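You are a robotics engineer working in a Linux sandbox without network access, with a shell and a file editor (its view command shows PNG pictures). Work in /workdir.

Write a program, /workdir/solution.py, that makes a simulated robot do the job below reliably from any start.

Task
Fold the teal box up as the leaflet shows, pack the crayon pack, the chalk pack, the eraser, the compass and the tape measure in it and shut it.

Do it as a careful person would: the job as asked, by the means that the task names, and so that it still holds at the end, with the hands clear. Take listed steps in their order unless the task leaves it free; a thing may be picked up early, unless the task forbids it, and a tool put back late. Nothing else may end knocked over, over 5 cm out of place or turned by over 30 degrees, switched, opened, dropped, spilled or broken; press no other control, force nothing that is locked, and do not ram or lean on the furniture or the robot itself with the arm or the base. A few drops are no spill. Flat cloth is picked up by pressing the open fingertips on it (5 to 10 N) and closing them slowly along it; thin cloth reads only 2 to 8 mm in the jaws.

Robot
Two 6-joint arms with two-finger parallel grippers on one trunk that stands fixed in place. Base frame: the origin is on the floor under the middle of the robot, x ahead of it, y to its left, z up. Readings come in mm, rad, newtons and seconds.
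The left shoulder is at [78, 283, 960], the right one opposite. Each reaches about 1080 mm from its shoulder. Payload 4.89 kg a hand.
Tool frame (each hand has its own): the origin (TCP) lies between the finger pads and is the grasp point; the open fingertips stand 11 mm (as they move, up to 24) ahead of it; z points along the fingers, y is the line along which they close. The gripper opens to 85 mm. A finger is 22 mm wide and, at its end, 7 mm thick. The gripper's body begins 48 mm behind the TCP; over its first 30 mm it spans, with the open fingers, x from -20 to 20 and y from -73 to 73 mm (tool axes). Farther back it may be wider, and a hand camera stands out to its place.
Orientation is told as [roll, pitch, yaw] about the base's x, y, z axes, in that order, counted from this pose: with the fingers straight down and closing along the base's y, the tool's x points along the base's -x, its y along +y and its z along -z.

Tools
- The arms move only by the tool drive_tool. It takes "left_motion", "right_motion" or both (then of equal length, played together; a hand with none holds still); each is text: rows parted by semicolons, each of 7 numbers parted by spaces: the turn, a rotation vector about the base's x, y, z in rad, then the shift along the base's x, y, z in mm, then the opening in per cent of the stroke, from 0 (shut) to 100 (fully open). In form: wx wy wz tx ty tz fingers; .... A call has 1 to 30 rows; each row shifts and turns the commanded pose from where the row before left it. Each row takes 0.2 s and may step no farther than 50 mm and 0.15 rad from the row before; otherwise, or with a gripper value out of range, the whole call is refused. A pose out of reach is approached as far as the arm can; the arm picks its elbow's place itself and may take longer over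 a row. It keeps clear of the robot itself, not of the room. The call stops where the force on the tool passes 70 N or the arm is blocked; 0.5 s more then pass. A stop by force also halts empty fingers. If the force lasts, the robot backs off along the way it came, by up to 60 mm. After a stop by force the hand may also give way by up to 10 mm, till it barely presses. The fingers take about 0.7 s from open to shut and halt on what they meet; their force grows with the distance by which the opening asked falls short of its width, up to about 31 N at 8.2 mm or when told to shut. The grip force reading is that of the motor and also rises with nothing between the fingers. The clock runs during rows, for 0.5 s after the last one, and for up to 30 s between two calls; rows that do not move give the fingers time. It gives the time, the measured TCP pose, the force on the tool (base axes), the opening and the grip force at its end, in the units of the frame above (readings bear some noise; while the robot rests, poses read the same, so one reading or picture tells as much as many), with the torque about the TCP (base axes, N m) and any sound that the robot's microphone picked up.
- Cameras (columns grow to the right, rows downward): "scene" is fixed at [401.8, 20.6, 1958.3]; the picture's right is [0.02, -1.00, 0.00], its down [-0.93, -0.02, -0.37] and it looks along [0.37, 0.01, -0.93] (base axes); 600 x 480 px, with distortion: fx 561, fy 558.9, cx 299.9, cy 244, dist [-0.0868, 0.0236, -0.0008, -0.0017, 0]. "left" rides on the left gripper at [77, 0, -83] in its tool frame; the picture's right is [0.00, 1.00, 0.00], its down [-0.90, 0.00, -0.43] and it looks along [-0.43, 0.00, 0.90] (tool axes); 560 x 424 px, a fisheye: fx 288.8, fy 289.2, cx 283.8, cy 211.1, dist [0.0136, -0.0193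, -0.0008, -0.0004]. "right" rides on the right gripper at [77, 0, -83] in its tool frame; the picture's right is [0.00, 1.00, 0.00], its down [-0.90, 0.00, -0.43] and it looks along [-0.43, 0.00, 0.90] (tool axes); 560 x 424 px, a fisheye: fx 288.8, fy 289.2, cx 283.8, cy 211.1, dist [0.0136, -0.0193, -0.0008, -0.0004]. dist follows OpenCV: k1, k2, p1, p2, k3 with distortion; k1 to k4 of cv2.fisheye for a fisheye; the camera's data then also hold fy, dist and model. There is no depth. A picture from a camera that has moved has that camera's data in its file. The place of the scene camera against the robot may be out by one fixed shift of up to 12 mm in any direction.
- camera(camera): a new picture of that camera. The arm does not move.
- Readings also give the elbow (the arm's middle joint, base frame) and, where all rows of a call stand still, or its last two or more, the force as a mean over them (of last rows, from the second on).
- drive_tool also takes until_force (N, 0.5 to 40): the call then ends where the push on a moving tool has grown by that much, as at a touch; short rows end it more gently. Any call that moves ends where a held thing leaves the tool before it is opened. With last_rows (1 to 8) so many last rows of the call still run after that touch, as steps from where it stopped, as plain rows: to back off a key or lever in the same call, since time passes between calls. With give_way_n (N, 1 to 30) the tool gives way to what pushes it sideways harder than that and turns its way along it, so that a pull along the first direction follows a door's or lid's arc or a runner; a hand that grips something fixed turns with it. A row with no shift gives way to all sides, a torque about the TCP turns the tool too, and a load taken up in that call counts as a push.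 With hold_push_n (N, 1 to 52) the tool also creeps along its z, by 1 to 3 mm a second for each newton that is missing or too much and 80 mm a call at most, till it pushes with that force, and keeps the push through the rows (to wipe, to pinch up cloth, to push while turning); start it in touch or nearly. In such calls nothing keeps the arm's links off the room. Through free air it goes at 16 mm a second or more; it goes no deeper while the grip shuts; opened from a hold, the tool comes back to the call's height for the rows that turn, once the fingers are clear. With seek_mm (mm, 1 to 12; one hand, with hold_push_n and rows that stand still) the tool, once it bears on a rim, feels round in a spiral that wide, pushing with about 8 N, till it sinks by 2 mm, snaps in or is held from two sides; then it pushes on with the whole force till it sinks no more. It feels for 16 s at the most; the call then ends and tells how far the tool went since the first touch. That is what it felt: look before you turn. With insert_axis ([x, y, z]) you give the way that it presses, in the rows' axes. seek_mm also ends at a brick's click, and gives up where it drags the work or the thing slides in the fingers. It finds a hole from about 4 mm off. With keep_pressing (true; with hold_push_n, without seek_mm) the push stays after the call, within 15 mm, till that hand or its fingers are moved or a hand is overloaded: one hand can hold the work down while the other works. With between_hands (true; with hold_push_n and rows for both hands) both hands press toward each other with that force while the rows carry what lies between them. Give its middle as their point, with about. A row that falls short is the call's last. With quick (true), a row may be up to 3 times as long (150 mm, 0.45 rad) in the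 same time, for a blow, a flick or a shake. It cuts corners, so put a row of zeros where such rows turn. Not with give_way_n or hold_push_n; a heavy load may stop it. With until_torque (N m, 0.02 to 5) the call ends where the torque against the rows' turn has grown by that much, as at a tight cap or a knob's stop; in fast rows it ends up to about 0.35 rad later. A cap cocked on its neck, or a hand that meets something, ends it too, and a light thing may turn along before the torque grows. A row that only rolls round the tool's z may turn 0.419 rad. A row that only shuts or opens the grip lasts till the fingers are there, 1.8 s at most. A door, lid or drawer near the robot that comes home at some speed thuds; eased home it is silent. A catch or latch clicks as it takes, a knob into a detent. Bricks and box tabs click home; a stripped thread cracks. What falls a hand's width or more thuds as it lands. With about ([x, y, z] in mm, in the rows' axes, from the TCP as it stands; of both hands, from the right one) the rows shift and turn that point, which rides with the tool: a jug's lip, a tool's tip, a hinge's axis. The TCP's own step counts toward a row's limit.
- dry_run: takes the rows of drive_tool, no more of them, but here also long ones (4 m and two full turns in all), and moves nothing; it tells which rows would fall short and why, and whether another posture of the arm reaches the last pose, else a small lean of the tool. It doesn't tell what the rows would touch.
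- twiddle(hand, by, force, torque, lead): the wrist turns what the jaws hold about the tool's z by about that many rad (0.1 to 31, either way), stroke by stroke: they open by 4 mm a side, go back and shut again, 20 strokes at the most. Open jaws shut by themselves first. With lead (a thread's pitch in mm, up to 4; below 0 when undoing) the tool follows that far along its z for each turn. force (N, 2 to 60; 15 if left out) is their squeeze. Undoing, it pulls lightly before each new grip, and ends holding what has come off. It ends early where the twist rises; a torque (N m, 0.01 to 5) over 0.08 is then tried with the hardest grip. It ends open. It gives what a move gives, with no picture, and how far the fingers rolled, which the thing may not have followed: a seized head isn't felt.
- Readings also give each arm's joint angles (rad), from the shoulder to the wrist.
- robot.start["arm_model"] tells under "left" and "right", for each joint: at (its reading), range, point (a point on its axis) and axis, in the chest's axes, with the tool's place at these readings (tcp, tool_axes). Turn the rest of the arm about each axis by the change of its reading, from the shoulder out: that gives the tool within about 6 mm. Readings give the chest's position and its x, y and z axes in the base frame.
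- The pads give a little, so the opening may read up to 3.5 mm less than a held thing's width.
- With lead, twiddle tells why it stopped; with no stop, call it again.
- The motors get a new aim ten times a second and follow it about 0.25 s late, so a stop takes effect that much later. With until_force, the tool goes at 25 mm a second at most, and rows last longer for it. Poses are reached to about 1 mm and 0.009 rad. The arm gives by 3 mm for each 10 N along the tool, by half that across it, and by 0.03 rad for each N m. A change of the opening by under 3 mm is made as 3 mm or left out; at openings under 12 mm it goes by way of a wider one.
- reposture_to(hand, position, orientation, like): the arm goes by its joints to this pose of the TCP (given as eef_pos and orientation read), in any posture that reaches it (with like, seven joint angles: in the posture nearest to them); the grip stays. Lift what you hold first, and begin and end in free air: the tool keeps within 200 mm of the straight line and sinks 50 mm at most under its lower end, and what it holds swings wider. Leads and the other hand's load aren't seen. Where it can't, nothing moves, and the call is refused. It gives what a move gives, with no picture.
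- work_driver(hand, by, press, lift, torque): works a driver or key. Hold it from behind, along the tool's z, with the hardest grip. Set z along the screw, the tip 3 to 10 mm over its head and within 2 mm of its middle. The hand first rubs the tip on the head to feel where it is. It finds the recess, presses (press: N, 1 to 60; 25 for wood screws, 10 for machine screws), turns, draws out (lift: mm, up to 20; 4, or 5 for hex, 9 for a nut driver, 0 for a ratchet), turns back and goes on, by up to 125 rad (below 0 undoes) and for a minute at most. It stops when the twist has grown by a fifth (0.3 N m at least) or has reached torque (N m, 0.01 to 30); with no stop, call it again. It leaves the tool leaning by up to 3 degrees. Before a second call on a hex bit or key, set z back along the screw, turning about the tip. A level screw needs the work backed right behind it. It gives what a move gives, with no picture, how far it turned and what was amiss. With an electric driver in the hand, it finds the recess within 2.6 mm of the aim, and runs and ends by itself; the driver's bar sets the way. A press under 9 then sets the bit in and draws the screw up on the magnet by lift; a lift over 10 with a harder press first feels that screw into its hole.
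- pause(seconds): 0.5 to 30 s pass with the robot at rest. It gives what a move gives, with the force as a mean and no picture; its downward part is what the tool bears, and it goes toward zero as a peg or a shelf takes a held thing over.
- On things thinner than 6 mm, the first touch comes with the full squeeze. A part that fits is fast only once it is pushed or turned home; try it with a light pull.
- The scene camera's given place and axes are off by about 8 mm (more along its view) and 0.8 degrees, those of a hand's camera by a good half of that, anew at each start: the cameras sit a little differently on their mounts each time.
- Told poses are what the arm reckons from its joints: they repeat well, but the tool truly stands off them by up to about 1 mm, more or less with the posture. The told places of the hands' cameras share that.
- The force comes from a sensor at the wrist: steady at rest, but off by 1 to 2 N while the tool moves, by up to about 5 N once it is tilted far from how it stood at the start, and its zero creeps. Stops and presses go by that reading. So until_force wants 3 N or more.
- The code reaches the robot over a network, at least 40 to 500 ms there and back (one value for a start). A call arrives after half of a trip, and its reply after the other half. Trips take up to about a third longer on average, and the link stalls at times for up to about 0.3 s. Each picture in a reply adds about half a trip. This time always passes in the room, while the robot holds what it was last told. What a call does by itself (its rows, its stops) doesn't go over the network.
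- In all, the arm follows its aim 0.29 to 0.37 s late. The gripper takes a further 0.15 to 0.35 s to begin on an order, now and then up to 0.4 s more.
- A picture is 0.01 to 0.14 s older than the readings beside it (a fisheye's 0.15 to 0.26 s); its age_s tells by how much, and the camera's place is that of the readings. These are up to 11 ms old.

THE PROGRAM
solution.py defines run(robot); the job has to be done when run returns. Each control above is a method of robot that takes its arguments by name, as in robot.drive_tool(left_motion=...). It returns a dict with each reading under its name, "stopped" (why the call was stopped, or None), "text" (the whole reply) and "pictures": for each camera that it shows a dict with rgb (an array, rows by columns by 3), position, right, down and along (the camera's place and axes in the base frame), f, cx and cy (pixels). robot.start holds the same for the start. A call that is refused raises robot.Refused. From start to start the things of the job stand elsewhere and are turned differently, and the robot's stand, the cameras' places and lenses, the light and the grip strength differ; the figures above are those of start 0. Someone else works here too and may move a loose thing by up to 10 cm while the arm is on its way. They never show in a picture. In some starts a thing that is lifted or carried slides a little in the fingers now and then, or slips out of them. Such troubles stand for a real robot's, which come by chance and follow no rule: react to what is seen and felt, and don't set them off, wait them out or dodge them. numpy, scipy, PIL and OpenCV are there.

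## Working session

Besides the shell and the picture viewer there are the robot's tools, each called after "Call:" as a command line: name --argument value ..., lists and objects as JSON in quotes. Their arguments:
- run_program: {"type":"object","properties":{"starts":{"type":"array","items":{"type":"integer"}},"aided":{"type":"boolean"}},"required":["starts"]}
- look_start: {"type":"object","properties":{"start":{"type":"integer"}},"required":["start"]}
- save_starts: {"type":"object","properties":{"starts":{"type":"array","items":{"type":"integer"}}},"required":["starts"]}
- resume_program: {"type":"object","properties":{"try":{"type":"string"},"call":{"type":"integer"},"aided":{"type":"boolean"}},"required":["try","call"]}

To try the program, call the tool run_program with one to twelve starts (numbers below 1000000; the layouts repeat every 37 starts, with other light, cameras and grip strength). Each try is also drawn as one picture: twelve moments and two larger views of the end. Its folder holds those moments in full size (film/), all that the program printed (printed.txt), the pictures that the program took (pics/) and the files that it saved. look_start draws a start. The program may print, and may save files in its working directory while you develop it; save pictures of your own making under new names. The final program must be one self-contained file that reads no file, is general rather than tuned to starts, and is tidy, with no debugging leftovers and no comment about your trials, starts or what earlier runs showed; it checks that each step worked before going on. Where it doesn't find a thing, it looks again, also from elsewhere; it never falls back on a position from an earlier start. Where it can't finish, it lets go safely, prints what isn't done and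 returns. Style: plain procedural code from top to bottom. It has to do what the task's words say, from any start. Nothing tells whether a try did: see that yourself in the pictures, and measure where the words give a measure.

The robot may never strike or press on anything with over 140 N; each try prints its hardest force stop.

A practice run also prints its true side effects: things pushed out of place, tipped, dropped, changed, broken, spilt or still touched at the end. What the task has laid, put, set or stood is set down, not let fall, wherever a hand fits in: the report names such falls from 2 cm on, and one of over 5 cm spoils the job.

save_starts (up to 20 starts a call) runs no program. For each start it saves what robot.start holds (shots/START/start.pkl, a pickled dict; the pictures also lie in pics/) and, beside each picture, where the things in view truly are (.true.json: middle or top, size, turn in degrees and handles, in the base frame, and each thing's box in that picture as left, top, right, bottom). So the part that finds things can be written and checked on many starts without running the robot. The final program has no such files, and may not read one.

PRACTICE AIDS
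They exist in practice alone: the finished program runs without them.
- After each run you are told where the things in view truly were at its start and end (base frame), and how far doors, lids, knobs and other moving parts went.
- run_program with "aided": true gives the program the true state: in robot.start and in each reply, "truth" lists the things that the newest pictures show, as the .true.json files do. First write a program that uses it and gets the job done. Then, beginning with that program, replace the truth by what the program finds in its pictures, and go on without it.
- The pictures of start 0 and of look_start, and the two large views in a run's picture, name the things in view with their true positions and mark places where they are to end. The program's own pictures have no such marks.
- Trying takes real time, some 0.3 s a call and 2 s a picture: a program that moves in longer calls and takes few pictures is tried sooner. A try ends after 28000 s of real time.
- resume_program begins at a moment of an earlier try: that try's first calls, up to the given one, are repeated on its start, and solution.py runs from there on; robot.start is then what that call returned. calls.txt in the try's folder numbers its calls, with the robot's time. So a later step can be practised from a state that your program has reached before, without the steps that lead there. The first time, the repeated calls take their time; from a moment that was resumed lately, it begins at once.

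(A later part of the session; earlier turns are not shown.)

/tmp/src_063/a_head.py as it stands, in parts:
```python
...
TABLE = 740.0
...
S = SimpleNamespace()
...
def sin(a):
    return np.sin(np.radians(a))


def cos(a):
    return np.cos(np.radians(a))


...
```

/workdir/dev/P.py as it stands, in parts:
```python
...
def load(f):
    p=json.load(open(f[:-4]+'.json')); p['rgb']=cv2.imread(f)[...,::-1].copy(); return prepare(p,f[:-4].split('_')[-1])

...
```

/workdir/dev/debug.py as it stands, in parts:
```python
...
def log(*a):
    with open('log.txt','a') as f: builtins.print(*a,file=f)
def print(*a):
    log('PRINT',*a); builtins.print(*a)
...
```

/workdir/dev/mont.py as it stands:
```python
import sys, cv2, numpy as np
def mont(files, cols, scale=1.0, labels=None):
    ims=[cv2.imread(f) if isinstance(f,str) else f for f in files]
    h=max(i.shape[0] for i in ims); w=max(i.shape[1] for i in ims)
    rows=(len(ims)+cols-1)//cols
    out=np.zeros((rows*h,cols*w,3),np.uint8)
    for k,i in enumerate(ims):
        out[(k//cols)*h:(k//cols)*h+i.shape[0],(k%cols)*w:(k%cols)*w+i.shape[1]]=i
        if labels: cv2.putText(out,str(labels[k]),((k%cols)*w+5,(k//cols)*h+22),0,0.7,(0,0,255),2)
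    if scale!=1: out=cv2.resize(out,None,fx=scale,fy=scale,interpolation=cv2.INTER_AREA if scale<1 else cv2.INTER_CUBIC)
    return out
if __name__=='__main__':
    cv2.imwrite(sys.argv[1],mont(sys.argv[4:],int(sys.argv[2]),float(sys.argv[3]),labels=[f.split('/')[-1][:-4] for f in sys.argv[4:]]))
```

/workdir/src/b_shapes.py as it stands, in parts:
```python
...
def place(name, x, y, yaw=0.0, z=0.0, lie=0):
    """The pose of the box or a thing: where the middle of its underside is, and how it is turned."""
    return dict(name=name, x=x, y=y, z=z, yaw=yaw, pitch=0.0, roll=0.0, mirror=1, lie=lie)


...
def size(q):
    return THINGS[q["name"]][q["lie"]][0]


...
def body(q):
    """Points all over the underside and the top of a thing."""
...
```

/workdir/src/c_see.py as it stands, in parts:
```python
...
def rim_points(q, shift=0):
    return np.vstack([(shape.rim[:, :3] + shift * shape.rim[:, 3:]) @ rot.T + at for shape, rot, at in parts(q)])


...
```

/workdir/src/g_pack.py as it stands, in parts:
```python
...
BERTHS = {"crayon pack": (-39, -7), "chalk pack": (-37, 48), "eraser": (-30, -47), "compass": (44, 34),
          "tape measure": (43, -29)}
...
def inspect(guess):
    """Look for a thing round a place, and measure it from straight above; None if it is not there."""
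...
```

```bash
cd /workdir; for s in 2 5 33; do echo == $s; sed -n '/STAGE 5/,$p' runs/064_start$s/log.txt | grep -E "^(WAY|PUT|CHECK|DROP|MEAS|PRINT)" | cut -c1-230 | head -34; done
```

```text
== 2
CHECK
MEAS 336 crayon(86,339,0 y145 t0 l0) err(1.2,0.1,0.0,-1) T0 [(58, 58), (45, 48)]
WAY ('left', array([ 0,  0, -6,  2]), 'e18.7 tw-24')
DROP crayon pack vd 298 h 95
CHECK
MEAS 352 crayon(74,332,0 y161 t0 l0) err(0.6,-0.6,0.0,0) T0 [(54, 54), (52, 52)]
WAY ('left', array([ 0. , -0.2, -6. ,  2. ]), 'e15.1 tw-7')
PUT crayon(-39,-7,3 y-0 t0 l0) e18.6 True o 52.0
CHECK crayon(-34,-0,3 y0 t0 l0)err(0.9,-0.0,0.0,-0) T0
MEAS 368 chalk (-43,410,0 y0 t0 l0) err(1.1,-0.1,0.0,-0) T0 [(52, 52), (52, 52)]
WAY ('left', array([0, 0, 0, 2]), 'e18.9 tw9')
PUT chalk (-43,410,0 y0 t0 l0) e18.9 True o 42.0
CHECK crayon(-34,-0,3 y0 t0 l0)err(1.2,-0.1,0.0,-0) T0
MEAS 384 chalk (-43,410,0 y0 t0 l0) err(0.7,-0.1,0.0,-0) T0 [(52, 52), (52, 52)]
WAY ('left', array([0, 0, 0, 2]), 'e18.9 tw9')
PUT chalk (-43,410,0 y0 t0 l0) e18.9 False o 0.0
CHECK crayon(-34,-0,3 y1 t0 l0)err(1.1,-0.1,0.0,-1) T0
MEAS 397 chalk (-44,409,0 y3 t0 l0) err(1.7,0.2,0.0,0) T0 [(52, 52), (52, 52)]
WAY ('left', array([0, 0, 0, 2]), 'e18.9 tw11')
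PUT chalk (-43,410,0 y0 t0 l0) e18.9 True o 42.0
CHECK crayon(-35,0,3 y0 t0 l0)err(1.0,0.2,0.0,-0) T0
MEAS 413 chalk (-43,412,0 y0 t0 l0) err(1.1,-0.4,0.0,-0) T0 [(52, 52), (52, 52)]
WAY ('left', array([0, 0, 0, 2]), 'e18.9 tw9')
PUT chalk (-43,411,0 y0 t0 l0) e18.9 True o 42.0
CHECK crayon(-34,-0,3 y1 t0 l0)err(0.9,-0.1,0.0,-1) T0
MEAS 429 chalk (-43,410,0 y0 t0 l0) err(1.0,0.2,0.0,-0) T0 [(52, 52), (52, 52)]
WAY ('left', array([0, 0, 0, 2]), 'e18.9 tw9')
CHECK crayon(-34,-0,3 y0 t0 l0)err(0.8,-0.3,0.0,-0) T0
MEAS 445 chalk (11,393,0 y1 t0 l0) err(0.8,0.5,0.0,-0) T0 [(52, 52), (52, 52)]
WAY ('left', array([0, 0, 0, 2]), 'e18.9 tw11')
PUT chalk (28,412,0 y0 t0 l0) e18.9 True o 42.0
CHECK crayon(-34,-0,3 y1 t0 l0)err(0.9,-0.0,0.0,-1) T0
MEAS 461 chalk (28,413,0 y-0 t0 l0) err(1.2,-0.4,0.0,0) T0 [(52, 52), (52, 52)]
WAY ('left', array([0, 0, 0, 2]), 'e18.9 tw8')
== 5
CHECK
MEAS 337 crayon(59,489,0 y17 t0 l0) err(1.6,0.8,0.0,0) T0 [(58, 58), (58, 58)]
WAY ('left', array([0, 0, 0, 2]), 'e18.8 tw15')
DROP crayon pack vd -9 h 94
CHECK
MEAS 353 crayon(-33,16,3 y-1 t0 l0) err(0.3,0.2,0.0,-0) T0 [(58, 58), (58, 58)]
WAY ('right', array([0, 0, 0, 2]), 'e18.7 tw-31')
PUT crayon(-39,-7,3 y-1 t0 l0) e18.7 True o 52.0
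CHECK crayon(-39,-8,3 y-1 t0 l0)err(1.0,0.8,0.0,-0) T0
MEAS 370 chalk (86,379,0 y0 t0 l0) err(1.3,0.6,0.0,-0) T0 [(52, 52), (52, 52)]
WAY ('left', array([0. , 0.1, 0. , 2. ]), 'e18.9 tw7')
PUT chalk (-37,48,3 y-0 t0 l0) e12.8 True o 42.0
CHECK crayon(-39,-13,3 y-2 t0 l0)err(-0.1,0.4,0.0,-0) T0 chalk (-38,46,3 y-1 t0 l0)err(0.4,0.6,0.0,1) T0
MEAS 387 eraser(-43,-338,0 y163 t0 l0) err(1.5,-0.4,-0.5,0) T0 [(37, 37), (40, 40)]
WAY ('right', array([90. , -0.3, 12. ,  2. ]), 'e18.2 tw70')
PUT eraser(-37,-323,0 y0 t0 l0) e18.0 True o 62.5
CHECK crayon(-39,-13,3 y-2 t0 l0)err(0.1,0.5,0.0,-0) T0 chalk (-38,45,3 y-0 t0 l0)err(0.9,0.9,0.0,0) T0
MEAS 403 eraser(-38,-323,0 y-0 t0 l0) err(1.4,0.0,-0.5,0) T0 [(37, 37), (40, 40)]
WAY ('right', array([90. , -0.3, 12. ,  2. ]), 'e18.0 tw86')
PUT eraser(-37,-323,0 y0 t0 l0) e18.0 True o 62.5
CHECK crayon(-39,-13,3 y-2 t0 l0)err(0.5,0.4,0.0,0) T0 chalk (-38,46,3 y-0 t0 l0)err(0.9,0.5,0.0,0) T0
MEAS 419 eraser(-37,-323,0 y-0 t0 l0) err(0.9,0.4,-0.5,0) T0 [(37, 37), (40, 40)]
WAY ('right', array([90. , -0.3, 12. ,  2. ]), 'e18.0 tw86')
PUT eraser(-36,-323,0 y0 t0 l0) e18.0 True o 62.5
CHECK crayon(-39,-13,3 y-2 t0 l0)err(0.2,0.4,0.0,0) T0 chalk (-38,46,3 y-1 t0 l0)err(1.0,0.6,0.0,1) T0
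MEAS 435 eraser(-38,-323,0 y-1 t0 l0) err(0.6,0.5,-0.5,1) T0 [(37, 37), (40, 40)]
WAY ('right', array([90. , -0.3, 12. ,  2. ]), 'e18.0 tw86')
PUT eraser(-37,-323,0 y0 t0 l0) e18.0 True o 62.5
CHECK crayon(-39,-13,3 y-2 t0 l0)err(-0.1,0.4,0.0,-0) T0 chalk (-38,46,3 y-1 t0 l0)err(0.6,0.5,0.0,1) T0
MEAS 451 eraser(-38,-323,0 y0 t0 l0) err(1.4,0.3,-0.5,-0) T0 [(36, 37), (40, 40)]
WAY ('right', array([90. , -0.3, 12. ,  2. ]), 'e18.0 tw87')
PUT eraser(-37,-323,0 y0 t0 l0) e18.0 True o 62.5
CHECK crayon(-39,-13,3 y-2 t0 l0)err(0.3,0.5,0.0,0) T0 chalk (-38,46,3 y-1 t0 l0)err(0.6,0.6,0.0,1) T0
MEAS 467 eraser(-38,-323,0 y-0 t0 l0) err(1.3,0.5,-0.5,0) T0 [(34, 37), (40, 40)]
== 33
CHECK
MEAS 325 crayon(126,441,0 y16 t0 l0) err(-0.5,1.6,0.0,0) T0 [(48, 48), (58, 58)]
WAY ('left', array([0, 0, 0, 2]), 'e18.8 tw17')
DROP crayon pack vd 308 h 94
CHECK
MEAS 341 crayon(68,369,0 y6 t0 l0) err(-0.3,1.7,0.0,0) T180 [(58, 58), (58, 58)]
WAY ('left', array([0, 0, 0, 2]), 'e18.9 tw12')
CHECK
MEAS 357 crayon(137,366,0 y3 t0 l0) err(0.1,1.6,0.0,-0) T180 [(58, 58), (58, 58)]
WAY ('left', array([0, 0, 0, 2]), 'e18.9 tw10')
PUT crayon(-39,-7,3 y-1 t0 l0) e18.6 True o 51.9
CHECK crayon(-39,-9,3 y-0 t0 l0)err(0.3,1.2,0.0,-1) T180
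MEAS 373 chalk (-53,440,0 y1 t0 l0) err(-0.8,1.0,0.0,-0) T0 [(52, 52), (52, 52)]
WAY ('left', array([0. , 0.1, 0. , 2. ]), 'e19.0 tw2')
DROP chalk pack vd 79 h 94
CHECK crayon(-39,-9,3 y-1 t0 l0)err(0.3,1.1,0.0,-0) T180
MEAS 388 chalk (-35,68,29 y1 t32 l0) err(3.5,1.8,-1.7,0) T37 [(42, 42), (44, 48)]
WAY ('left', array([0. , 0.1, 0. , 2. ]), 'e17.8 tw30')
PUT chalk (-37,48,3 y-1 t0 l0) e14.2 True o 42.0
CHECK crayon(-39,-10,3 y-2 t0 l0)err(0.6,1.9,0.0,-0) T180 chalk (-33,47,3 y-0 t0 l0)err(0.1,1.7,0.0,-1) T0
MEAS 405 eraser(-40,-371,0 y91 t0 l0) err(-0.2,0.8,-0.5,-0) T0 [(40, 40), (37, 37)]
WAY ('right', array([90,  0,  0,  2]), 'e19.0 tw-0')
PUT eraser(-30,-47,3 y-1 t0 l0) e12.3 True o 62.1
CHECK crayon(-39,-10,3 y-2 t0 l0)err(0.4,1.6,0.0,-0) T180 chalk (-33,48,3 y-1 t0 l0)err(-0.0,1.4,0.0,-0) T0 eraser(-29,-48,3 y-1 t0 l0)err(0.6,0.9,-0.5,-0) T0
MEAS 421 compas(-3,-266,0 y0 t0 l0) err(0.0,1.1,-0.5,0) T0 [(24, 24), (24, 24)]
WAY ('right', array([0, 0, 0, 2]), 'e18.9 tw5')
DROP compass vd -45 h 94
CHECK crayon(-39,-9,3 y-2 t0 l0)err(0.2,1.5,0.0,-0) T180 chalk (-33,48,3 y-1 t0 l0)err(-0.2,1.7,0.0,-0) T0 eraser(-30,-48,3 y-1 t0 l0)err(0.7,1.1,-0.5,-0) T0
MEAS 437 compas(27,-42,3 y0 t0 l0) err(0.1,0.5,-0.5,0) T0 [(22, 22), (22, 22)]
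WAY None
PRINT Trouble in packing: there is no room for the fingers round the compass.
CHECK crayon(-39,-10,3 y-2 t0 l0)err(0.5,1.6,0.0,-0) T180 chalk (-33,47,3 y-1 t0 l0)err(0.3,1.7,0.0,-0) T0 eraser(-29,-48,3 y0 t0 l0)err(0.4,1.0,-0.5,-1) T0
MEAS 453 compas(27,-42,3 y0 t0 l0) err(-0.1,0.5,-0.5,0) T0 [(24, 24), (22, 22)]
WAY None
```

```bash
cd /workdir; cat src/e_look.py; grep -n "def rim_points" -A12 src/c_see.py; cat dev/extra_harness.py
```

```text
# ---------------------------------------------------------------- looking

def snap(camera):
    return prepare(S.robot.camera(camera=camera)["pictures"][camera], camera)


def view(hand, stop, height=0):
    """A picture from a waypoint in free air."""
    go(hand, raised(S.aim[hand], height), raised(stop, height), stop, stop)
    if np.linalg.norm(pose(hand)[0] - stop[0]) > 1.2:
        settle(hand)
    return snap(hand)


def merit(pic, q):
    found, expected = agreement(pic, q, 3)
    return 1.5 * found - 0.5 * expected


def fit_box(pic, q, doubts):
    """The box as a picture shows it, or None. doubts: for some folds, the angles that they may have."""
    spread = {"x": 8, "y": 8, "yaw": 2, **{name: 3 for name in PANELS if q[name] != 0}, **dict.fromkeys(doubts, 8)}
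    if doubts:
        q = {**q, **{name: np.mean(span) for name, span in doubts.items() if not span[0] <= q[name] <= span[-1]}}
        q = fit([pic], q, {"x": 8, "y": 8, "yaw": 2}, (10, 5, 3))
    for _ in range(1 + (len(doubts) > 1)):
        for name, angles in doubts.items():
            q = max(({**q, name: float(angle)} for angle in angles), key=lambda guess: merit(pic, guess))
    q = fit([pic], q, spread, (5, 4, 3, 2) if doubts else (12, 7, 4, 3, 2))
    found, expected = agreement(pic, q)
    return q if found > max(40, 0.6 * expected) else None


def look(hand, v, *cases, height=110):
    """Measure where the box is and how it is folded, from above the given v; look further if it has moved.

    Each case is one way that the box may be folded, given as the doubts of fit_box.
    """
    def best(start):
        starts = [dict(start, y=start["y"] + dy) for dy in ((0, -18, 18) if len(cases) > 2 else (0,))]
        fits = [fit_box(pic, q, doubts) for q in starts for doubts in cases or [{}]]
        return max(filter(None, fits), key=lambda q: merit(pic, q), default=None)

    for u, dv, z in ((-15, 0, 215), (-50, 30 if hand == S.back else -30, 260)):
        pic = view(hand, tip((u, v + dv, z), lean(hand, 10, -5)), height)
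        q = best(S.box) or best(search(pic, S.box, 130, S.box["yaw"] + np.arange(-30, 31, 4))[1])
        if q:
            S.box = q
            return pic
    raise Trouble("the box is not to be seen as it should be")


def unsure(q, **spread):
    """The spread for fitting a thing; a round thing's yaw does not show."""
    return {"x": 8, "y": 8, **spread, **({} if is_round(q) else {"yaw": 10})}


def sightings(pic, guess, reach):
    """For each way that a thing can lie, where a picture may show it within reach of the guess; the best first."""
    finds = []
    for lie in range(len(THINGS[guess["name"]])):
        q = dict(guess, lie=lie, pitch=0.0, roll=0.0)
        score, q = search(pic, q, reach, [0] if is_round(q) else range(0, 180, 10))
        if score > 0.1:
            q = fit([pic], q, unsure(q), (4, 2) if pic["camera"] == "scene" else (9, 5, 3))
            finds.append(dict(q, score=score * 0.8 ** lie))
    return sorted(finds, key=lambda q: -q["score"])


def find_thing(pic, guess, reach):
    return next((q for q in sightings(pic, guess, reach) if q["score"] > 0.2), None)


def measure(pics, guess):
    """The full pose of a thing, which may lean on something, from pictures of it; None if they do not agree."""
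    def share(q):
        found, expected = np.sum([agreement(pic, q) for pic in pics], 0)
        return found / (expected + 4)

    finds = []
    for lie in range(len(THINGS[guess["name"]])):
        for roll, pitch in ((0, 0), (25, 0), (-25, 0), (0, 20), (0, -20)):
            q = dict(guess, lie=lie, roll=roll, pitch=pitch, z=guess["z"] + (abs(roll) + abs(pitch)) / 2.5)
            yaws = range(0, 180, 15) if is_round(guess) and not is_round(q) else [q["yaw"]]
            q = fit(pics, search(pics[0], q, 16, yaws)[1], unsure(q, z=12), (20, 10))
            finds.append(fit(pics, q, unsure(q, z=10, pitch=12, roll=12), (10, 6, 4, 3)))
    q = max(finds, key=share)
    under = frame(q)[1]
    ground = 3.0 * np.isfinite(cast(S.box, under + (1, 2, 300), under[None])[0][0])
    level = fit(pics, dict(q, z=ground, pitch=0.0, roll=0.0), unsure(q), (6, 4, 3))
    if (tilt(q) < 8 and abs(q["z"] - ground) < 4.5) or share(level) > share(q) - 0.03:
        q = level
    return q if share(q) > 0.5 else None


def survey(pic, name):
    """Look for a thing all over the part of the table that the arms reach; far from the box it is less likely."""
    finds = [find_thing(pic, place(name, 790, y), 240) for y in (-460, 0, 460)]
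    return max(filter(None, finds), key=lambda q: q["score"] - max(0, apart(q, S.box) - 580) / 600, default=None)


def find_blank():
    """Find the flat box, and by it learn how the cameras really sit."""
    S.mounts = {}
    for _ in range(3):
        park()
        scene = snap("scene")
        score, q = search(scene, {**place("box", 800, 0), **dict.fromkeys(PANELS, 0.0)}, 320, range(0, 360, 6))
        if score > 0.6:
            break
    else:
        raise Trouble("the flat box was not found")
    q = fit([scene], q, {"x": 20, "y": 20, "yaw": 5}, (6, 4, 2))
    q["mirror"] = 1 if abs(wrap(q["yaw"])) < 90 else -1
    q["yaw"] = wrap(q["yaw"], 180)
    S.back, S.front = HANDS[::q["mirror"]]
    S.box = dict(q, x=min(q["x"], 770), yaw=0.0)
    pics = []
    for hand, v, side in ((S.front, -60, -1), (S.back, 150, 1)):
        for point, axes in (((-15, v, 215), lean(hand, 10, -5)), ((-10, v + 50, 150), lean(hand, 0, -5, -80)),
                            ((-10, v, 110), lean(hand, 10, -5)), ((-10, v - 50, 150), lean(hand, 0, -5, 80))):
            pics.append(view(hand, tip(point, axes)))
        aside(hand)
    q = search(pics[0], q, 130, q["yaw"] + np.arange(-30, 31, 3))[1]
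    spread = {(hand, i): s for hand in HANDS for i, s in enumerate([4, 4, 5, 0.4, 0.4, 0.4, 1.5, 1.5])}
    q = fit(pics, {**q, **dict.fromkeys(spread, 0.0)}, {**spread, "x": 20, "y": 20, "yaw": 5}, (16, 12, 8, 5, 3, 2, 2))
    if any(found < 0.6 * expected for found, expected in (agreement(pic, q) for pic in pics)):
        raise Trouble("the hands' pictures of the flat box do not agree")
    S.mounts = {key: q.pop(key) for key in spread}
    S.box = q
    seen = search(scene, q, 60, [q["yaw"]])[1]
    S.mounts.update({("scene", 6): q["x"] - seen["x"], ("scene", 7): q["y"] - seen["y"]})
    spread = {("scene", i): s for i, s in enumerate([6, 6, 12, 0.5, 0.5, 0.8])}
    seen = fit([scene], {**q, **dict.fromkeys(spread, 0.0)}, spread, (6, 4, 2))
    S.mounts.update({key: seen[key] for key in spread})
    for name in THINGS:
        S.things[name] = survey(scene, name)
    places = np.array([(each["x"], each["y"]) for each in (q, *S.things.values()) if each])
    S.stretch = places.min(0), places.max(0)
    for hand in HANDS:
        settle(hand)


87:def rim_points(q, shift=0):
88-    return np.vstack([(shape.rim[:, :3] + shift * shape.rim[:, 3:]) @ rot.T + at for shape, rot, at in parts(q)])
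89-
90-
91-def outline(pic, q):
92-    """The rim points at which the picture should show the colour end, and the way out of it."""
93-    origin, points = eye(pic, q)[0], rim_points(q)
94-    rays = points - origin
95-    dist = np.linalg.norm(rays, axis=1)
96-    across = np.cross(rays, rim_points(q, 1) - points)
97-    across /= np.linalg.norm(across, axis=1, keepdims=True) + 1e-9
98-    wide = across * (1.4 * dist / pic["f"])[:, None]
99-    depth, met = cast(q, origin, np.vstack([points - wide, points - across / 8, points + across / 8, points + wide]))
def seed(): return int(abs(S.robot.start['left_eef_pos'][0]+S.robot.start['right_eef_pos'][1])*10)
DB.dropped=set(); DB.faults=set()
_put2=put
def put(hand,q,grip,goal):
    rng=np.random.default_rng(seed()+len(q['name'])*1000+ord(q['name'][1]))
    if q['name'] in DB.dropped or not inside(goal) or rng.random()<.55: return _put2(hand,q,grip,goal)
    DB.dropped.add(q['name'])
    point,axes,width=holding(goal,grip); hang=max(holding(p,grip)[0][2]-body(p)[:,2].min() for p in (q,goal))
    h=skyline(S.aim[hand][0],point,q['name'])+hang+20
    a=raised(S.aim[hand],h); b=raised((point,axes,0),h); rot,o=frame(S.box); va,vb=((a[0]-o)@rot)[1],((b[0]-o)@rot)[1]
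    vd=rng.uniform(vb-10,min(va,330)) if va>vb else rng.uniform(max(va,-150),vb+10)
    t=(vd-va)/(vb-va); w=Rotation.from_matrix(b[1]@a[1].T).as_rotvec()
    at=lambda t,wd:(a[0]+t*(b[0]-a[0]),turn(np.degrees(w)*t)@a[1],wd)
    lead=45/abs(vb-va)
    if rng.random()<.5: go(hand,a,at(max(0,t-lead),0),at(min(1,t+lead),width+12),step=30)
    else: go(hand,a,at(t,0),step=30); go(hand,*[at(t,width+8)]*3)
    go(hand,*[(*S.aim[hand][:2],width+12)]*2); go(hand,*[(*S.aim[hand][:2],0)]*3)
    log('DROP',q['name'],f'vd {vd:.0f} h {h:.0f}'); S.things[q['name']]=place(q['name'],*pose(hand)[0][:2]); return False
def obstruct(name,u,v):
    old=S.things[name]; q=locate(name); R,o=frame(S.box); goal=place(name,*(o+R@(u,v,0))[:2]); way=choose_way(q,goal)
    if way and pick(*way): _put2(*way,easiest(way[0],alike(goal),way[2],obstacles(name))[1])
    park(); S.things[name]=old; log('OBSTRUCT',name,u,v)
def _wings():
    if seed()%3==0 and 'w' not in DB.faults:
        DB.faults.add('w'); obstruct(*((('chalk pack',0,332),('chalk pack',-30,330))[seed()%2] if S.box['mirror']>0 else ('compass',0,335)))
    fold_wings_and_flap()
STEPS[4]=(STEPS[4][0],_wings,*STEPS[4][2:])
def _sides():
    if seed()%3==1 and 's' not in DB.faults:
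        DB.faults.add('s'); obstruct('compass',*((178,-10),(0,-208))[seed()%2])
    fold_sides()
STEPS[1]=(STEPS[1][0],_sides,*STEPS[1][2:])
_tuck=tuck
def tuck(radius,angle):
    return _tuck(radius+(45 if seed()%3==2 and 'l' not in DB.faults else 0),angle)
_withdraw2=withdraw
def withdraw():
    if 'shut_lid' in traceback.format_exc(): DB.faults.add('l')
    _withdraw2()
```

```bash
cd /workdir; grep -n -B12 -A5 "^PUT chalk (-37,48" runs/064_start5/log.txt | cut -c1-200 | head -40;  grep -n -B12 -A5 "^PUT crayon(-39,-7" runs/064_start2/log.txt | cut -c1-200 | head -40; grep -h "^CHECK" runs/064_*/log.txt | sed 's/err([^)]*)//g' | awk 'NF>15' | sort -u | cut -c1-200 | head -30
```

```text
361- m367 735s inspect:1172 l[121.2 437.9 114.1] F[1.  0.2 0.3] o0.0 Fbe=85 Nbe=86 Fw=96 Nw=94 flap=45 d(1.1,1.5,0.4) 
362- m369 737s inspect:1172 l[ 71.1 445.1 115.2] F[ 1.7 -0.1  0.3] o0.0 Fbe=85 Nbe=86 Fw=96 Nw=94 flap=45 d(1.1,1.5,0.4) 
363-MEAS 370 chalk (86,379,0 y0 t0 l0) err(1.3,0.6,0.0,-0) T0 [(52, 52), (52, 52)]
364-WAY ('left', array([0. , 0.1, 0. , 2. ]), 'e18.9 tw7')
365- m371 741s travel:513 l[ 93.9 379.2  94.5] F[-0.3  1.3  0.8] o50.5 Fs=89 Fbe=85 Nbe=86 Fw=96 Nw=94 flap=45 d(1.1,1.5,0.4) 
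366- m372 742s pick:1212 l[ 93.8 379.1  79.4] F[0.8 0.3 0.8] o50.5 Fs=89 Fbe=85 Nbe=86 Fw=96 Nw=94 flap=45 d(1.1,1.5,0.4) 
367- m373 745s pick:1213 l[ 93.8 379.   24.3] F[0.8 0.2 1. ] o50.5 Fs=89 Fbe=85 Nbe=86 Fw=96 Nw=94 flap=45 d(1.1,1.5,0.4) 
368- m374 747s pick:1214 l[ 93.9 379.   24.5] F[0.8 0.2 1.3] o36.0 Fs=89 Fbe=85 Nbe=86 Fw=96 Nw=94 flap=45 d(1.1,1.5,0.4) 
369- m375 752s travel:513 l[-30.6  46.2  94.2] F[1.  1.  0.3] o36.0 Fs=89 Ns=89 Fbe=85 Nbe=86 fw=89 top=91 in=89 d(1.1,1.5,0.4) 
370- m376 755s put:1229 l[-30.6  46.1  27.3] F[ 0.1 -0.2  1.5] o36.0 Fs=89 Ns=89 Fbe=85 Nbe=86 fw=89 top=91 in=89 d(1.1,1.5,0.4) stopped in row 2 (left hand): UF
371- m377 757s put:1238 l[-30.6  46.1  27.3] F[-0.3 -0.2  0.8] o42.0 Fs=89 Ns=89 Fbe=85 Nbe=86 fw=89 top=91 in=89 d(1.1,1.5,0.4) 
372- m378 758s put:1239 l[-30.6  46.1  87. ] F[ 0.9  0.4 -0.1] o42.0 Fs=89 Ns=89 Fbe=85 Nbe=86 fw=89 top=91 in=89 d(1.1,1.5,0.4) 
373:PUT chalk (-37,48,3 y-0 t0 l0) e12.8 True o 42.0
374- m379 760s check_box:1246 l[-17.6   4.6 239.4] F[-0.1 -0.1 -0.1] o0.0 Fs=89 Ns=89 Fbe=85 Nbe=86 Nw=94 fw=89 top=91 in=89 d(1.1,1.5,0.4) 
375-LOOK 380 760s check_box:1246 (776,-50,-0.4) d(0.5,1.5,0.4) Fs=89 Ns=90 Ffe=90 Nfe=90 Fbe=84 Nbe=84/86 Fw=95 Nw=96 flap=43 fw=89 top=92 in=88
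376-CHECK crayon(-39,-13,3 y-2 t0 l0)err(-0.1,0.4,0.0,-0) T0 chalk (-38,46,3 y-1 t0 l0)err(0.4,0.6,0.0,1) T0
377- m381 764s park:567 l[-379.3  466.6  259.6] F[ 0.7  0.6 -0.1] o0.0  d(0.5,1.5,0.4) 
378- m382 767s inspect:1169 r[ -43.2 -339.5  205. ] F[-0.2 -0.4 -0.3] o0.0 Fs=89 Ns=89 Nfe=90 fw=89 top=91 in=89 d(0.5,1.5,0.4) 
338- m349 722s inspect:1172 l[106.1 389.2 114. ] F[ 0.7 -0.1  1.1] o0.0 Fs=90 Fbe=84 Nbe=86 Fw=96 Nw=94 flap=36 d(1.6,0.4,0.2) 
339- m351 724s inspect:1172 l[ 57.1 397.4 114.3] F[0.9 0.6 0.7] o0.0 Fs=90 Fbe=84 Nbe=86 Fw=96 Nw=94 flap=36 d(1.6,0.4,0.2) 
340-MEAS 352 crayon(74,332,0 y161 t0 l0) err(0.6,-0.6,0.0,0) T0 [(54, 54), (52, 52)]
341-WAY ('left', array([ 0. , -0.2, -6. ,  2. ]), 'e15.1 tw-7')
342- m353 729s travel:513 l[ 48.7 340.1  92.8] F[0.1 0.6 1.2] o58.0 Fs=90 Fbe=84 Nbe=86 Fw=96 Nw=94 flap=36 d(1.6,0.4,0.2) 
343- m354 730s pick:1212 l[ 49.9 339.7  78. ] F[0.1 0.3 1.2] o58.0 Fs=90 Fbe=84 Nbe=86 Fw=96 Nw=94 flap=36 d(1.6,0.4,0.2) 
344- m355 733s pick:1213 l[ 55.3 338.3  24.2] F[-0.4  1.2  3.3] o58.0 Fs=90 Fbe=84 Nbe=86 Fw=96 Nw=94 flap=12 d(-2.4,-5.7,-0.8) 
345- m356 735s pick:1214 l[ 55.  338.1  23.1] F[0.1 0.2 2.1] o46.0 Fs=90 Fbe=84 Nbe=86 Fw=96 Nw=94 flap=30 d(-2.4,-5.7,-0.8) 
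346- m357 739s travel:513 l[-58.4  -6.8  94.3] F[0.2 0.8 0.7] o46.0 Fs=90 Ns=90 Fbe=84 Nbe=86 Nw=94 fw=89 top=93 in=87 d(-2.4,-5.7,-0.8) 
347- m358 743s put:1229 l[-57.7  -6.7  26.2] F[0.3 0.  2.2] o46.0 Fs=90 Ns=90 Fbe=84 Nbe=86 Nw=94 fw=89 top=93 in=87 d(-2.4,-5.7,-0.8) stopped in row 2 (left hand): UF
348- m359 745s put:1238 l[-57.8  -6.8  26.1] F[0.1 0.3 1.5] o52.0 Fs=90 Ns=90 Fbe=84 Nbe=86 Nw=94 fw=89 top=93 in=87 d(-2.4,-5.7,-0.8) 
349- m360 746s put:1239 l[-64.3  -6.5  85.2] F[-0.   0.4  0.6] o52.0 Fs=90 Ns=90 Fbe=84 Nbe=86 Nw=94 fw=89 top=93 in=87 d(-2.4,-5.7,-0.8) 
350:PUT crayon(-39,-7,3 y-0 t0 l0) e18.6 True o 52.0
351- m361 748s check_box:1246 l[-17.3   4.3 238.7] F[-0.4  0.1  1.4] o0.0 Fs=90 Ns=90 Fbe=84 Nbe=86 Nw=94 fw=89 top=93 in=87 d(-2.4,-5.7,-0.8) 
352-LOOK 362 748s check_box:1246 (758,-91,-1.2) d(1.8,1.5,0.2) Fs=89 Ns=92/90 Ffe=90 Nfe=90 Fbe=82/84 Nbe=83/86 Fw=95 Nw=96/94 flap=42 fw=90 top=92 in=88
353-CHECK crayon(-34,-0,3 y0 t0 l0)err(0.9,-0.0,0.0,-0) T0
354- m363 752s inspect:1169 l[-44.  410.  204.6] F[0.4 0.3 0.8] o0.0 Fbe=84 Nbe=86 Fw=96 Nw=94 flap=30 d(1.8,1.5,0.2) 
355-FIND 364 752s r140 chalk pack chalk (-46,410,0 y0 t0 l0) s0.92 err(4.0,-0.4,0.0,-0) T0 | chalk (-48,418,0 y1 t0 l1) s0.41 err(6.2,-8.1,-8.0,-1) T0 |
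CHECK crayon(-38,-9,3 y11 t0 l0) T0 chalk (-38,48,3 y12 t0 l0) T0 eraser(-31,-48,3 y12 t0 l1) T90
CHECK crayon(-38,-9,3 y11 t0 l0) T0 chalk (-39,49,3 y12 t0 l0) T0 eraser(-31,-47,3 y12 t0 l1) T90 compas(45,35,3 y0 t0 l0) T0
CHECK crayon(-39,-10,3 y-2 t0 l0) T180 chalk (-33,47,3 y-1 t0 l0) T0 eraser(-29,-48,3 y0 t0 l0) T0
CHECK crayon(-39,-10,3 y-2 t0 l0) T180 chalk (-33,48,3 y-1 t0 l0) T0 eraser(-29,-48,3 y-1 t0 l0) T0
CHECK crayon(-39,-9,3 y-0 t0 l0) T0 chalk (-38,50,3 y0 t0 l0) T0 eraser(-29,-45,3 y1 t0 l0) T0
CHECK crayon(-39,-9,3 y-1 t0 l0) T0 chalk (-37,50,3 y-1 t0 l0) T0 eraser(-30,-47,3 y-1 t0 l0) T0 compas(45,34,3 y0 t0 l0) T0
CHECK crayon(-39,-9,3 y-1 t0 l0) T0 chalk (-38,50,3 y-0 t0 l0) T0 eraser(-30,-45,3 y0 t0 l0) T0 compas(42,34,3 y0 t0 l0) T0
CHECK crayon(-39,-9,3 y-1 t0 l0) T0 chalk (-38,50,3 y-0 t0 l0) T0 eraser(-30,-45,3 y1 t0 l0) T0
CHECK crayon(-39,-9,3 y-1 t0 l0) T0 chalk (-39,50,3 y-0 t0 l0) T0 eraser(-30,-46,3 y1 t0 l0) T0 compas(42,34,3 y0 t0 l0) T0 tape m(44,-29,3 y0 t0 l0) T0
CHECK crayon(-39,-9,3 y-2 t0 l0) T0 chalk (-36,50,3 y-0 t0 l0) T0 eraser(-29,-47,3 y-0 t0 l0) T0 compas(45,34,3 y0 t0 l0) T0 tape m(44,-29,3 y0 t0 l0) T0
CHECK crayon(-39,-9,3 y-2 t0 l0) T0 chalk (-36,50,3 y-0 t0 l0) T0 eraser(-29,-47,3 y0 t0 l0) T0 compas(45,34,3 y0 t0 l0) T0 tape m(44,-29,3 y0 t0 l0) T0
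CHECK crayon(-39,-9,3 y-2 t0 l0) T0 chalk (-37,50,3 y-1 t0 l0) T0 eraser(-30,-48,3 y0 t0 l0) T0
CHECK crayon(-39,-9,3 y-2 t0 l0) T180 chalk (-33,48,3 y-1 t0 l0) T0 eraser(-30,-48,3 y-1 t0 l0) T0
CHECK crayon(-39,-9,3 y12 t0 l0) T0 chalk (-38,49,3 y12 t0 l0) T0 eraser(-30,-48,3 y12 t0 l1) T90 compas(45,35,3 y0 t0 l0) T0 tape m(44,-30,3 y0 t0 l0) T0
CHECK crayon(-40,-10,3 y-2 t0 l0) T0 chalk (-38,47,3 y-1 t0 l0) T0 eraser(-30,-50,3 y-1 t0 l0) T0
CHECK crayon(-40,-10,3 y-2 t0 l0) T0 chalk (-38,47,3 y-1 t0 l0) T0 eraser(-30,-50,3 y-1 t0 l0) T0 compas(45,34,3 y0 t0 l0) T0
CHECK crayon(-40,-10,3 y-2 t0 l0) T0 chalk (-39,47,3 y-1 t0 l0) T0 eraser(-30,-49,3 y-2 t0 l0) T0 compas(44,34,3 y0 t0 l0) T0 tape m(44,-32,3 y0 t0 l0) T180
CHECK crayon(-40,-6,3 y-0 t0 l0) T0 chalk (-37,50,3 y-0 t0 l0) T0 eraser(-29,-47,3 y0 t0 l0) T180 compas(44,34,3 y0 t0 l0) T0
CHECK crayon(-40,-6,3 y-0 t0 l0) T0 chalk (-37,50,3 y-0 t0 l0) T0 eraser(-29,-47,3 y0 t0 l0) T180 compas(45,34,3 y0 t0 l0) T0
CHECK crayon(-40,-6,3 y-1 t0 l0) T0 chalk (-37,50,3 y-0 t0 l0) T0 eraser(-29,-47,3 y0 t0 l0) T180
CHECK crayon(-40,-7,3 y-2 t0 l0) T0 chalk (-35,52,3 y-0 t0 l0) T0 eraser(-30,-47,3 y-1 t0 l0) T180
CHECK crayon(-40,-7,3 y-2 t0 l0) T0 chalk (-35,52,3 y-1 t0 l0) T0 eraser(-31,-47,3 y-1 t0 l0) T180
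CHECK crayon(-40,-7,3 y-2 t0 l0) T0 chalk (-35,52,3 y-1 t0 l0) T0 eraser(-31,-47,3 y-1 t0 l0) T180 compas(45,33,3 y0 t0 l0) T0
CHECK crayon(-40,-7,3 y-2 t0 l0) T0 chalk (-35,52,3 y-1 t0 l0) T0 eraser(-31,-47,3 y-1 t0 l0) T180 compas(45,33,3 y0 t0 l0) T0 tape m(42,-33,3 y0 t0 l0) T0
CHECK crayon(-40,-9,3 y-1 t0 l0) T0 chalk (-38,50,3 y-0 t0 l0) T0 eraser(-30,-46,3 y0 t0 l0) T0 compas(42,34,3 y0 t0 l0) T0 tape m(44,-29,3 y0 t0 l0) T0
CHECK crayon(-41,-10,3 y-2 t0 l0) T0 chalk (-38,47,3 y-1 t0 l0) T0 eraser(-30,-49,3 y-2 t0 l0) T0 compas(44,34,3 y0 t0 l0) T0
CHECK crayon(-41,-6,3 y-1 t0 l0) T0 chalk (-37,50,3 y-0 t0 l0) T0 eraser(-29,-47,3 y-0 t0 l0) T180 compas(44,34,3 y0 t0 l0) T0 tape m(42,-32,3 y0 t0 l0) T180
CHECK crayon(-41,-7,3 y-1 t0 l0) T0 chalk (-37,49,3 y0 t0 l0) T0 eraser(-29,-48,3 y-0 t0 l0) T180 compas(44,33,3 y0 t0 l0) T0 tape m(43,-32,3 y0 t0 l0) T180
CHECK crayon(38,-8,3 y-0 t0 l0) T0 chalk (37,50,3 y-1 t0 l0) T0 eraser(30,-48,3 y-0 t0 l0) T0 compas(-45,35,3 y0 t0 l0) T0
CHECK crayon(38,-8,3 y-0 t0 l0) T0 chalk (37,50,3 y-1 t0 l0) T0 eraser(30,-48,3 y-1 t0 l0) T0 compas(-45,35,3 y0 t0 l0) T0 tape m(-42,-30,3 y0 t0 l0) T0
```

```bash
cd /workdir; cat > /tmp/f.py <<'E'
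exec(open('/workdir/dev/P.py').read())
import sys, itertools
from scipy.optimize import differential_evolution
st,_=pickle.load(open('/workdir/runs/064_start4/stage5.pkl','rb')); vars(S).update(st)
S.box.update(x=0.,y=0.,yaw=0.,mirror=1)
W=rim_points(S.box)-[0,0,TABLE]; W=W[(W[:,2]>35)&(W[:,1]<140)]
names=list(BERTHS)
def bod(n,u,v,t):
    return body(place(n,u,v,t,3.))-[0,0,TABLE]
B={(n,t):bod(n,0,0,t) for n in names for t in (0,90)}
B={k:b[b[:,2]>5] for k,b in B.items()}
def rm(c,ang,w,rise,P):
    d=P[:,:2]-c; x=d@[cos(ang),sin(ang)]; y=d@[-sin(ang),cos(ang)]
    up=P[:,2]-3-rise
    half=np.interp(up,[32,38,95,105],[11,20,20,45]); wide=w/2+3+np.interp(up,[0,38,45,72],[7,21,28,42])
    return np.max([abs(y)-wide,abs(x)-half,-up],axis=0).min()
def margins(p,ts):
    out=[];P=np.zeros((0,3))
    for i,n in enumerate(names):
        u,v=p[2*i:2*i+2]; t=ts[i] if i<3 else 0; q=place(n,u,v,t,3.); L,Wd,H=size(q)
        b=B[n,t]+[u,v,0]; sl=np.min([90-abs(b[:,0]),b[:,1]+63,71-b[:,1]])
        d=P[:,:2]-[u,v]
        if t: d=d[:,::-1]
        g=((np.hypot(*d.T)-L/2) if i>2 else np.maximum(abs(d[:,0])-L/2,abs(d[:,1])-Wd/2)).min(initial=99)
        A=np.vstack([W,P]); c=np.array([u,v]); ax=np.array([cos(t),sin(t)])
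        if i>2: r=max(rm(c,a,L,2,A) for a in range(0,180,30))
        else:
            r=max(rm(c+ax*o*L,t,Wd,2,A) for o in (-.09,0,.09))
            if i==2: r=max(r,rm(c,t+90,L,2,A))
        out.append((sl+1,g-1,r)); P=np.vstack([P,b])
    return np.array(out)
def cost(p,ts):
    m=margins(p,ts); return np.log(np.exp(-m/1.0).sum())
ts=[int(c)*90 for c in sys.argv[1]]
for seed in range(3):
    r=differential_evolution(cost,[(-75,75),(-50,58)]*5,args=(ts,),seed=seed,popsize=8,maxiter=260,tol=0,polish=False,strategy='currenttobest1bin',recombination=.9)
    print(ts,f'{-r.fun:.1f}',r.x.round().astype(int).tolist(),margins(r.x,ts).round().astype(int).tolist(),flush=True)
if sys.argv[1]=='000': print('now',margins(np.array(list(BERTHS.values())).ravel(),ts).round().astype(int).tolist())
E
nproc; export OMP_NUM_THREADS=1; time (for t in 000 001 010 011 100 101 110 111; do echo $t; done | xargs -P 2 -n1 timeout 270 python3 /tmp/f.py)
```

```text
2
[0, 0, 90] -4.0 [34, 52, 38, -3, -48, 31, 33, -43, -39, -35] [[-3, 98, 8], [11, 12, -3], [13, 22, 7], [-3, -3, 8], [4, 11, 4]]
[0, 0, 0] -0.4 [-41, 45, 48, 21, -39, 5, -36, -36, 37, -31] [[4, 98, 1], [1, 1, 9], [24, 4, 1], [4, 4, 8], [8, 8, 8]]
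[0, 0, 90] -1.7 [45, 25, -43, 48, -26, -5, 40, -26, -66, -14] [[1, 98, 4], [6, 0, 0], [31, 6, 2], [14, 4, 6], [0, 1, 1]]
[0, 0, 0] 1.0 [-38, 46, -29, -13, -10, -47, 40, 44, 54, -10] [[3, 98, 5], [20, 17, 2], [4, 2, 3], [4, 8, 5], [12, 6, 4]]
[0, 0, 90] -0.7 [37, 48, 45, -9, -26, 40, -23, -39, -63, -4] [[1, 98, 4], [4, 16, 1], [4, 4, 7], [1, 4, 1], [3, 3, 5]]
[0, 0, 0] 0.2 [39, 47, 26, -13, 34, -47, -63, -11, -33, 41] [[2, 98, 2], [23, 17, 3], [4, 3, 3], [4, 21, 5], [6, 2, 2]]
now [[7, 98, 10], [6, 13, -2], [4, 3, 3], [14, 14, 7], [10, 11, -2]]
[0, 90, 0] -0.1 [40, 47, -47, -19, -37, 55, 0, -12, 55, -14] [[2, 98, 2], [3, 23, 3], [4, 3, 3], [28, 5, 2], [11, 5, 1]]
[0, 90, 90] 0.3 [39, 42, -41, 26, -75, 1, -5, -37, 42, -12] [[7, 98, 2], [4, 17, 2], [3, 2, 4], [3, 3, 10], [24, 3, 3]]
[0, 90, 0] 0.1 [37, 47, 48, -20, -4, -17, -40, 46, -62, -13] [[2, 98, 5], [2, 2, 4], [34, 5, 10], [2, 7, 4], [4, 4, 2]]
[0, 90, 90] -2.4 [41, 49, 43, -18, -52, 44, -5, -11, -56, -17] [[0, 98, 1], [4, 2, 9], [0, 34, 3], [29, 5, 1], [10, 2, -2]]
[0, 90, 0] -6.0 [27, 49, -50, 35, 56, -24, -48, -36, 4, -32] [[0, 98, 15], [-5, 13, -2], [7, 37, 2], [4, 4, -4], [7, -2, -5]]
[0, 90, 90] 0.3 [-11, 47, -38, -21, -74, 6, 20, -17, 62, 16] [[2, 98, 31], [1, 2, 12], [4, 4, 5], [23, 16, 3], [4, 3, 4]]
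[90, 0, 0] -1.4 [-44, 27, 36, 54, 27, 17, -6, -39, 43, -27] [[0, 98, 1], [0, 14, 5], [36, 5, 5], [1, 1, 10], [12, 1, 1]]
[90, 0, 90] 1.4 [-32, -16, -1, 51, -74, 3, 63, 14, 37, -34] [[3, 98, 13], [3, 3, 5], [4, 4, 6], [4, 4, 6], [5, 5, 5]]
[90, 0, 0] 0.2 [45, 22, -33, 51, -11, -44, -15, 4, -64, -12] [[5, 98, 2], [3, 12, 9], [7, 7, 7], [44, 4, 2], [2, 2, 3]]
[90, 0, 90] -2.7 [-11, -12, 15, 52, 75, -10, -66, 7, 38, -9] [[7, 98, 35], [2, 0, -1], [3, 16, 2], [1, 7, 11], [28, -2, 2]]
[90, 0, 0] -0.7 [45, -18, -38, 52, 37, 58, -42, -38, -22, 8] [[1, 98, 3], [2, 16, 5], [1, 4, 1], [2, 39, 2], [39, 1, 3]]
[90, 0, 90] -0.4 [-2, -17, 33, 51, -54, -29, 55, -12, -50, 42] [[2, 98, 42], [3, 4, 0], [7, 16, 1], [12, 9, 4], [5, 2, 2]]
[90, 90, 0] -2.6 [46, 28, -13, 28, -61, 20, -42, -38, 40, -40] [[-1, 98, 1], [2, 16, 1], [2, 2, 11], [2, 2, 3], [-1, -1, 5]]
[90, 90, 90] -6.2 [43, -24, -14, -24, 39, 45, -7, 45, -54, 1] [[-5, 98, 4], [-2, 15, 0], [-1, -5, 8], [3, 2, -4], [12, -4, 11]]
[90, 90, 90] -1.5 [47, -3, -22, -21, 10, 5, -26, 47, -66, 5] [[16, 98, 0], [1, 26, 11], [39, 0, 3], [1, 1, 5], [0, 0, 4]]
[90, 90, 0] -6.5 [10, 8, 55, 10, 43, -49, -40, 32, -44, -25] [[19, 98, 37], [18, 3, -6], [2, -2, -1], [16, 2, 1], [14, 5, -5]]
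[90, 90, 90] -2.1 [-25, -20, 44, -22, -70, 2, -30, 49, 39, 47] [[-1, 98, 21], [0, 26, 9], [8, 8, 9], [-1, -1, 4], [0, 0, 5]]
[90, 90, 0] -0.7 [46, -14, -12, -21, -61, -16, 1, 47, -51, 41] [[5, 98, 1], [1, 16, 1], [2, 2, 11], [1, 1, 5], [6, 2, 2]]
real	4m6.989s
user	8m8.801s
sys	0m0.524s
```

```bash
cd /workdir; cp -r src /tmp/src_064; cd dev; python3 - <<'E'
from sub import *
g='g_pack'
import inspect,sub as M
print(inspect.getsource(M))
E
```

```text
def sub(f,a,b,n=1):
    f='/workdir/'+f; s=open(f).read(); assert s.count(a)==n,(f,a,s.count(a)); open(f,'w').write(s.replace(a,b))
def cut(f,a,b,new):
    f='/workdir/'+f; s=open(f).read(); i=s.index(a); j=s.index(b,i) if b else len(s); open(f,'w').write(s[:i]+new+s[j:])
```

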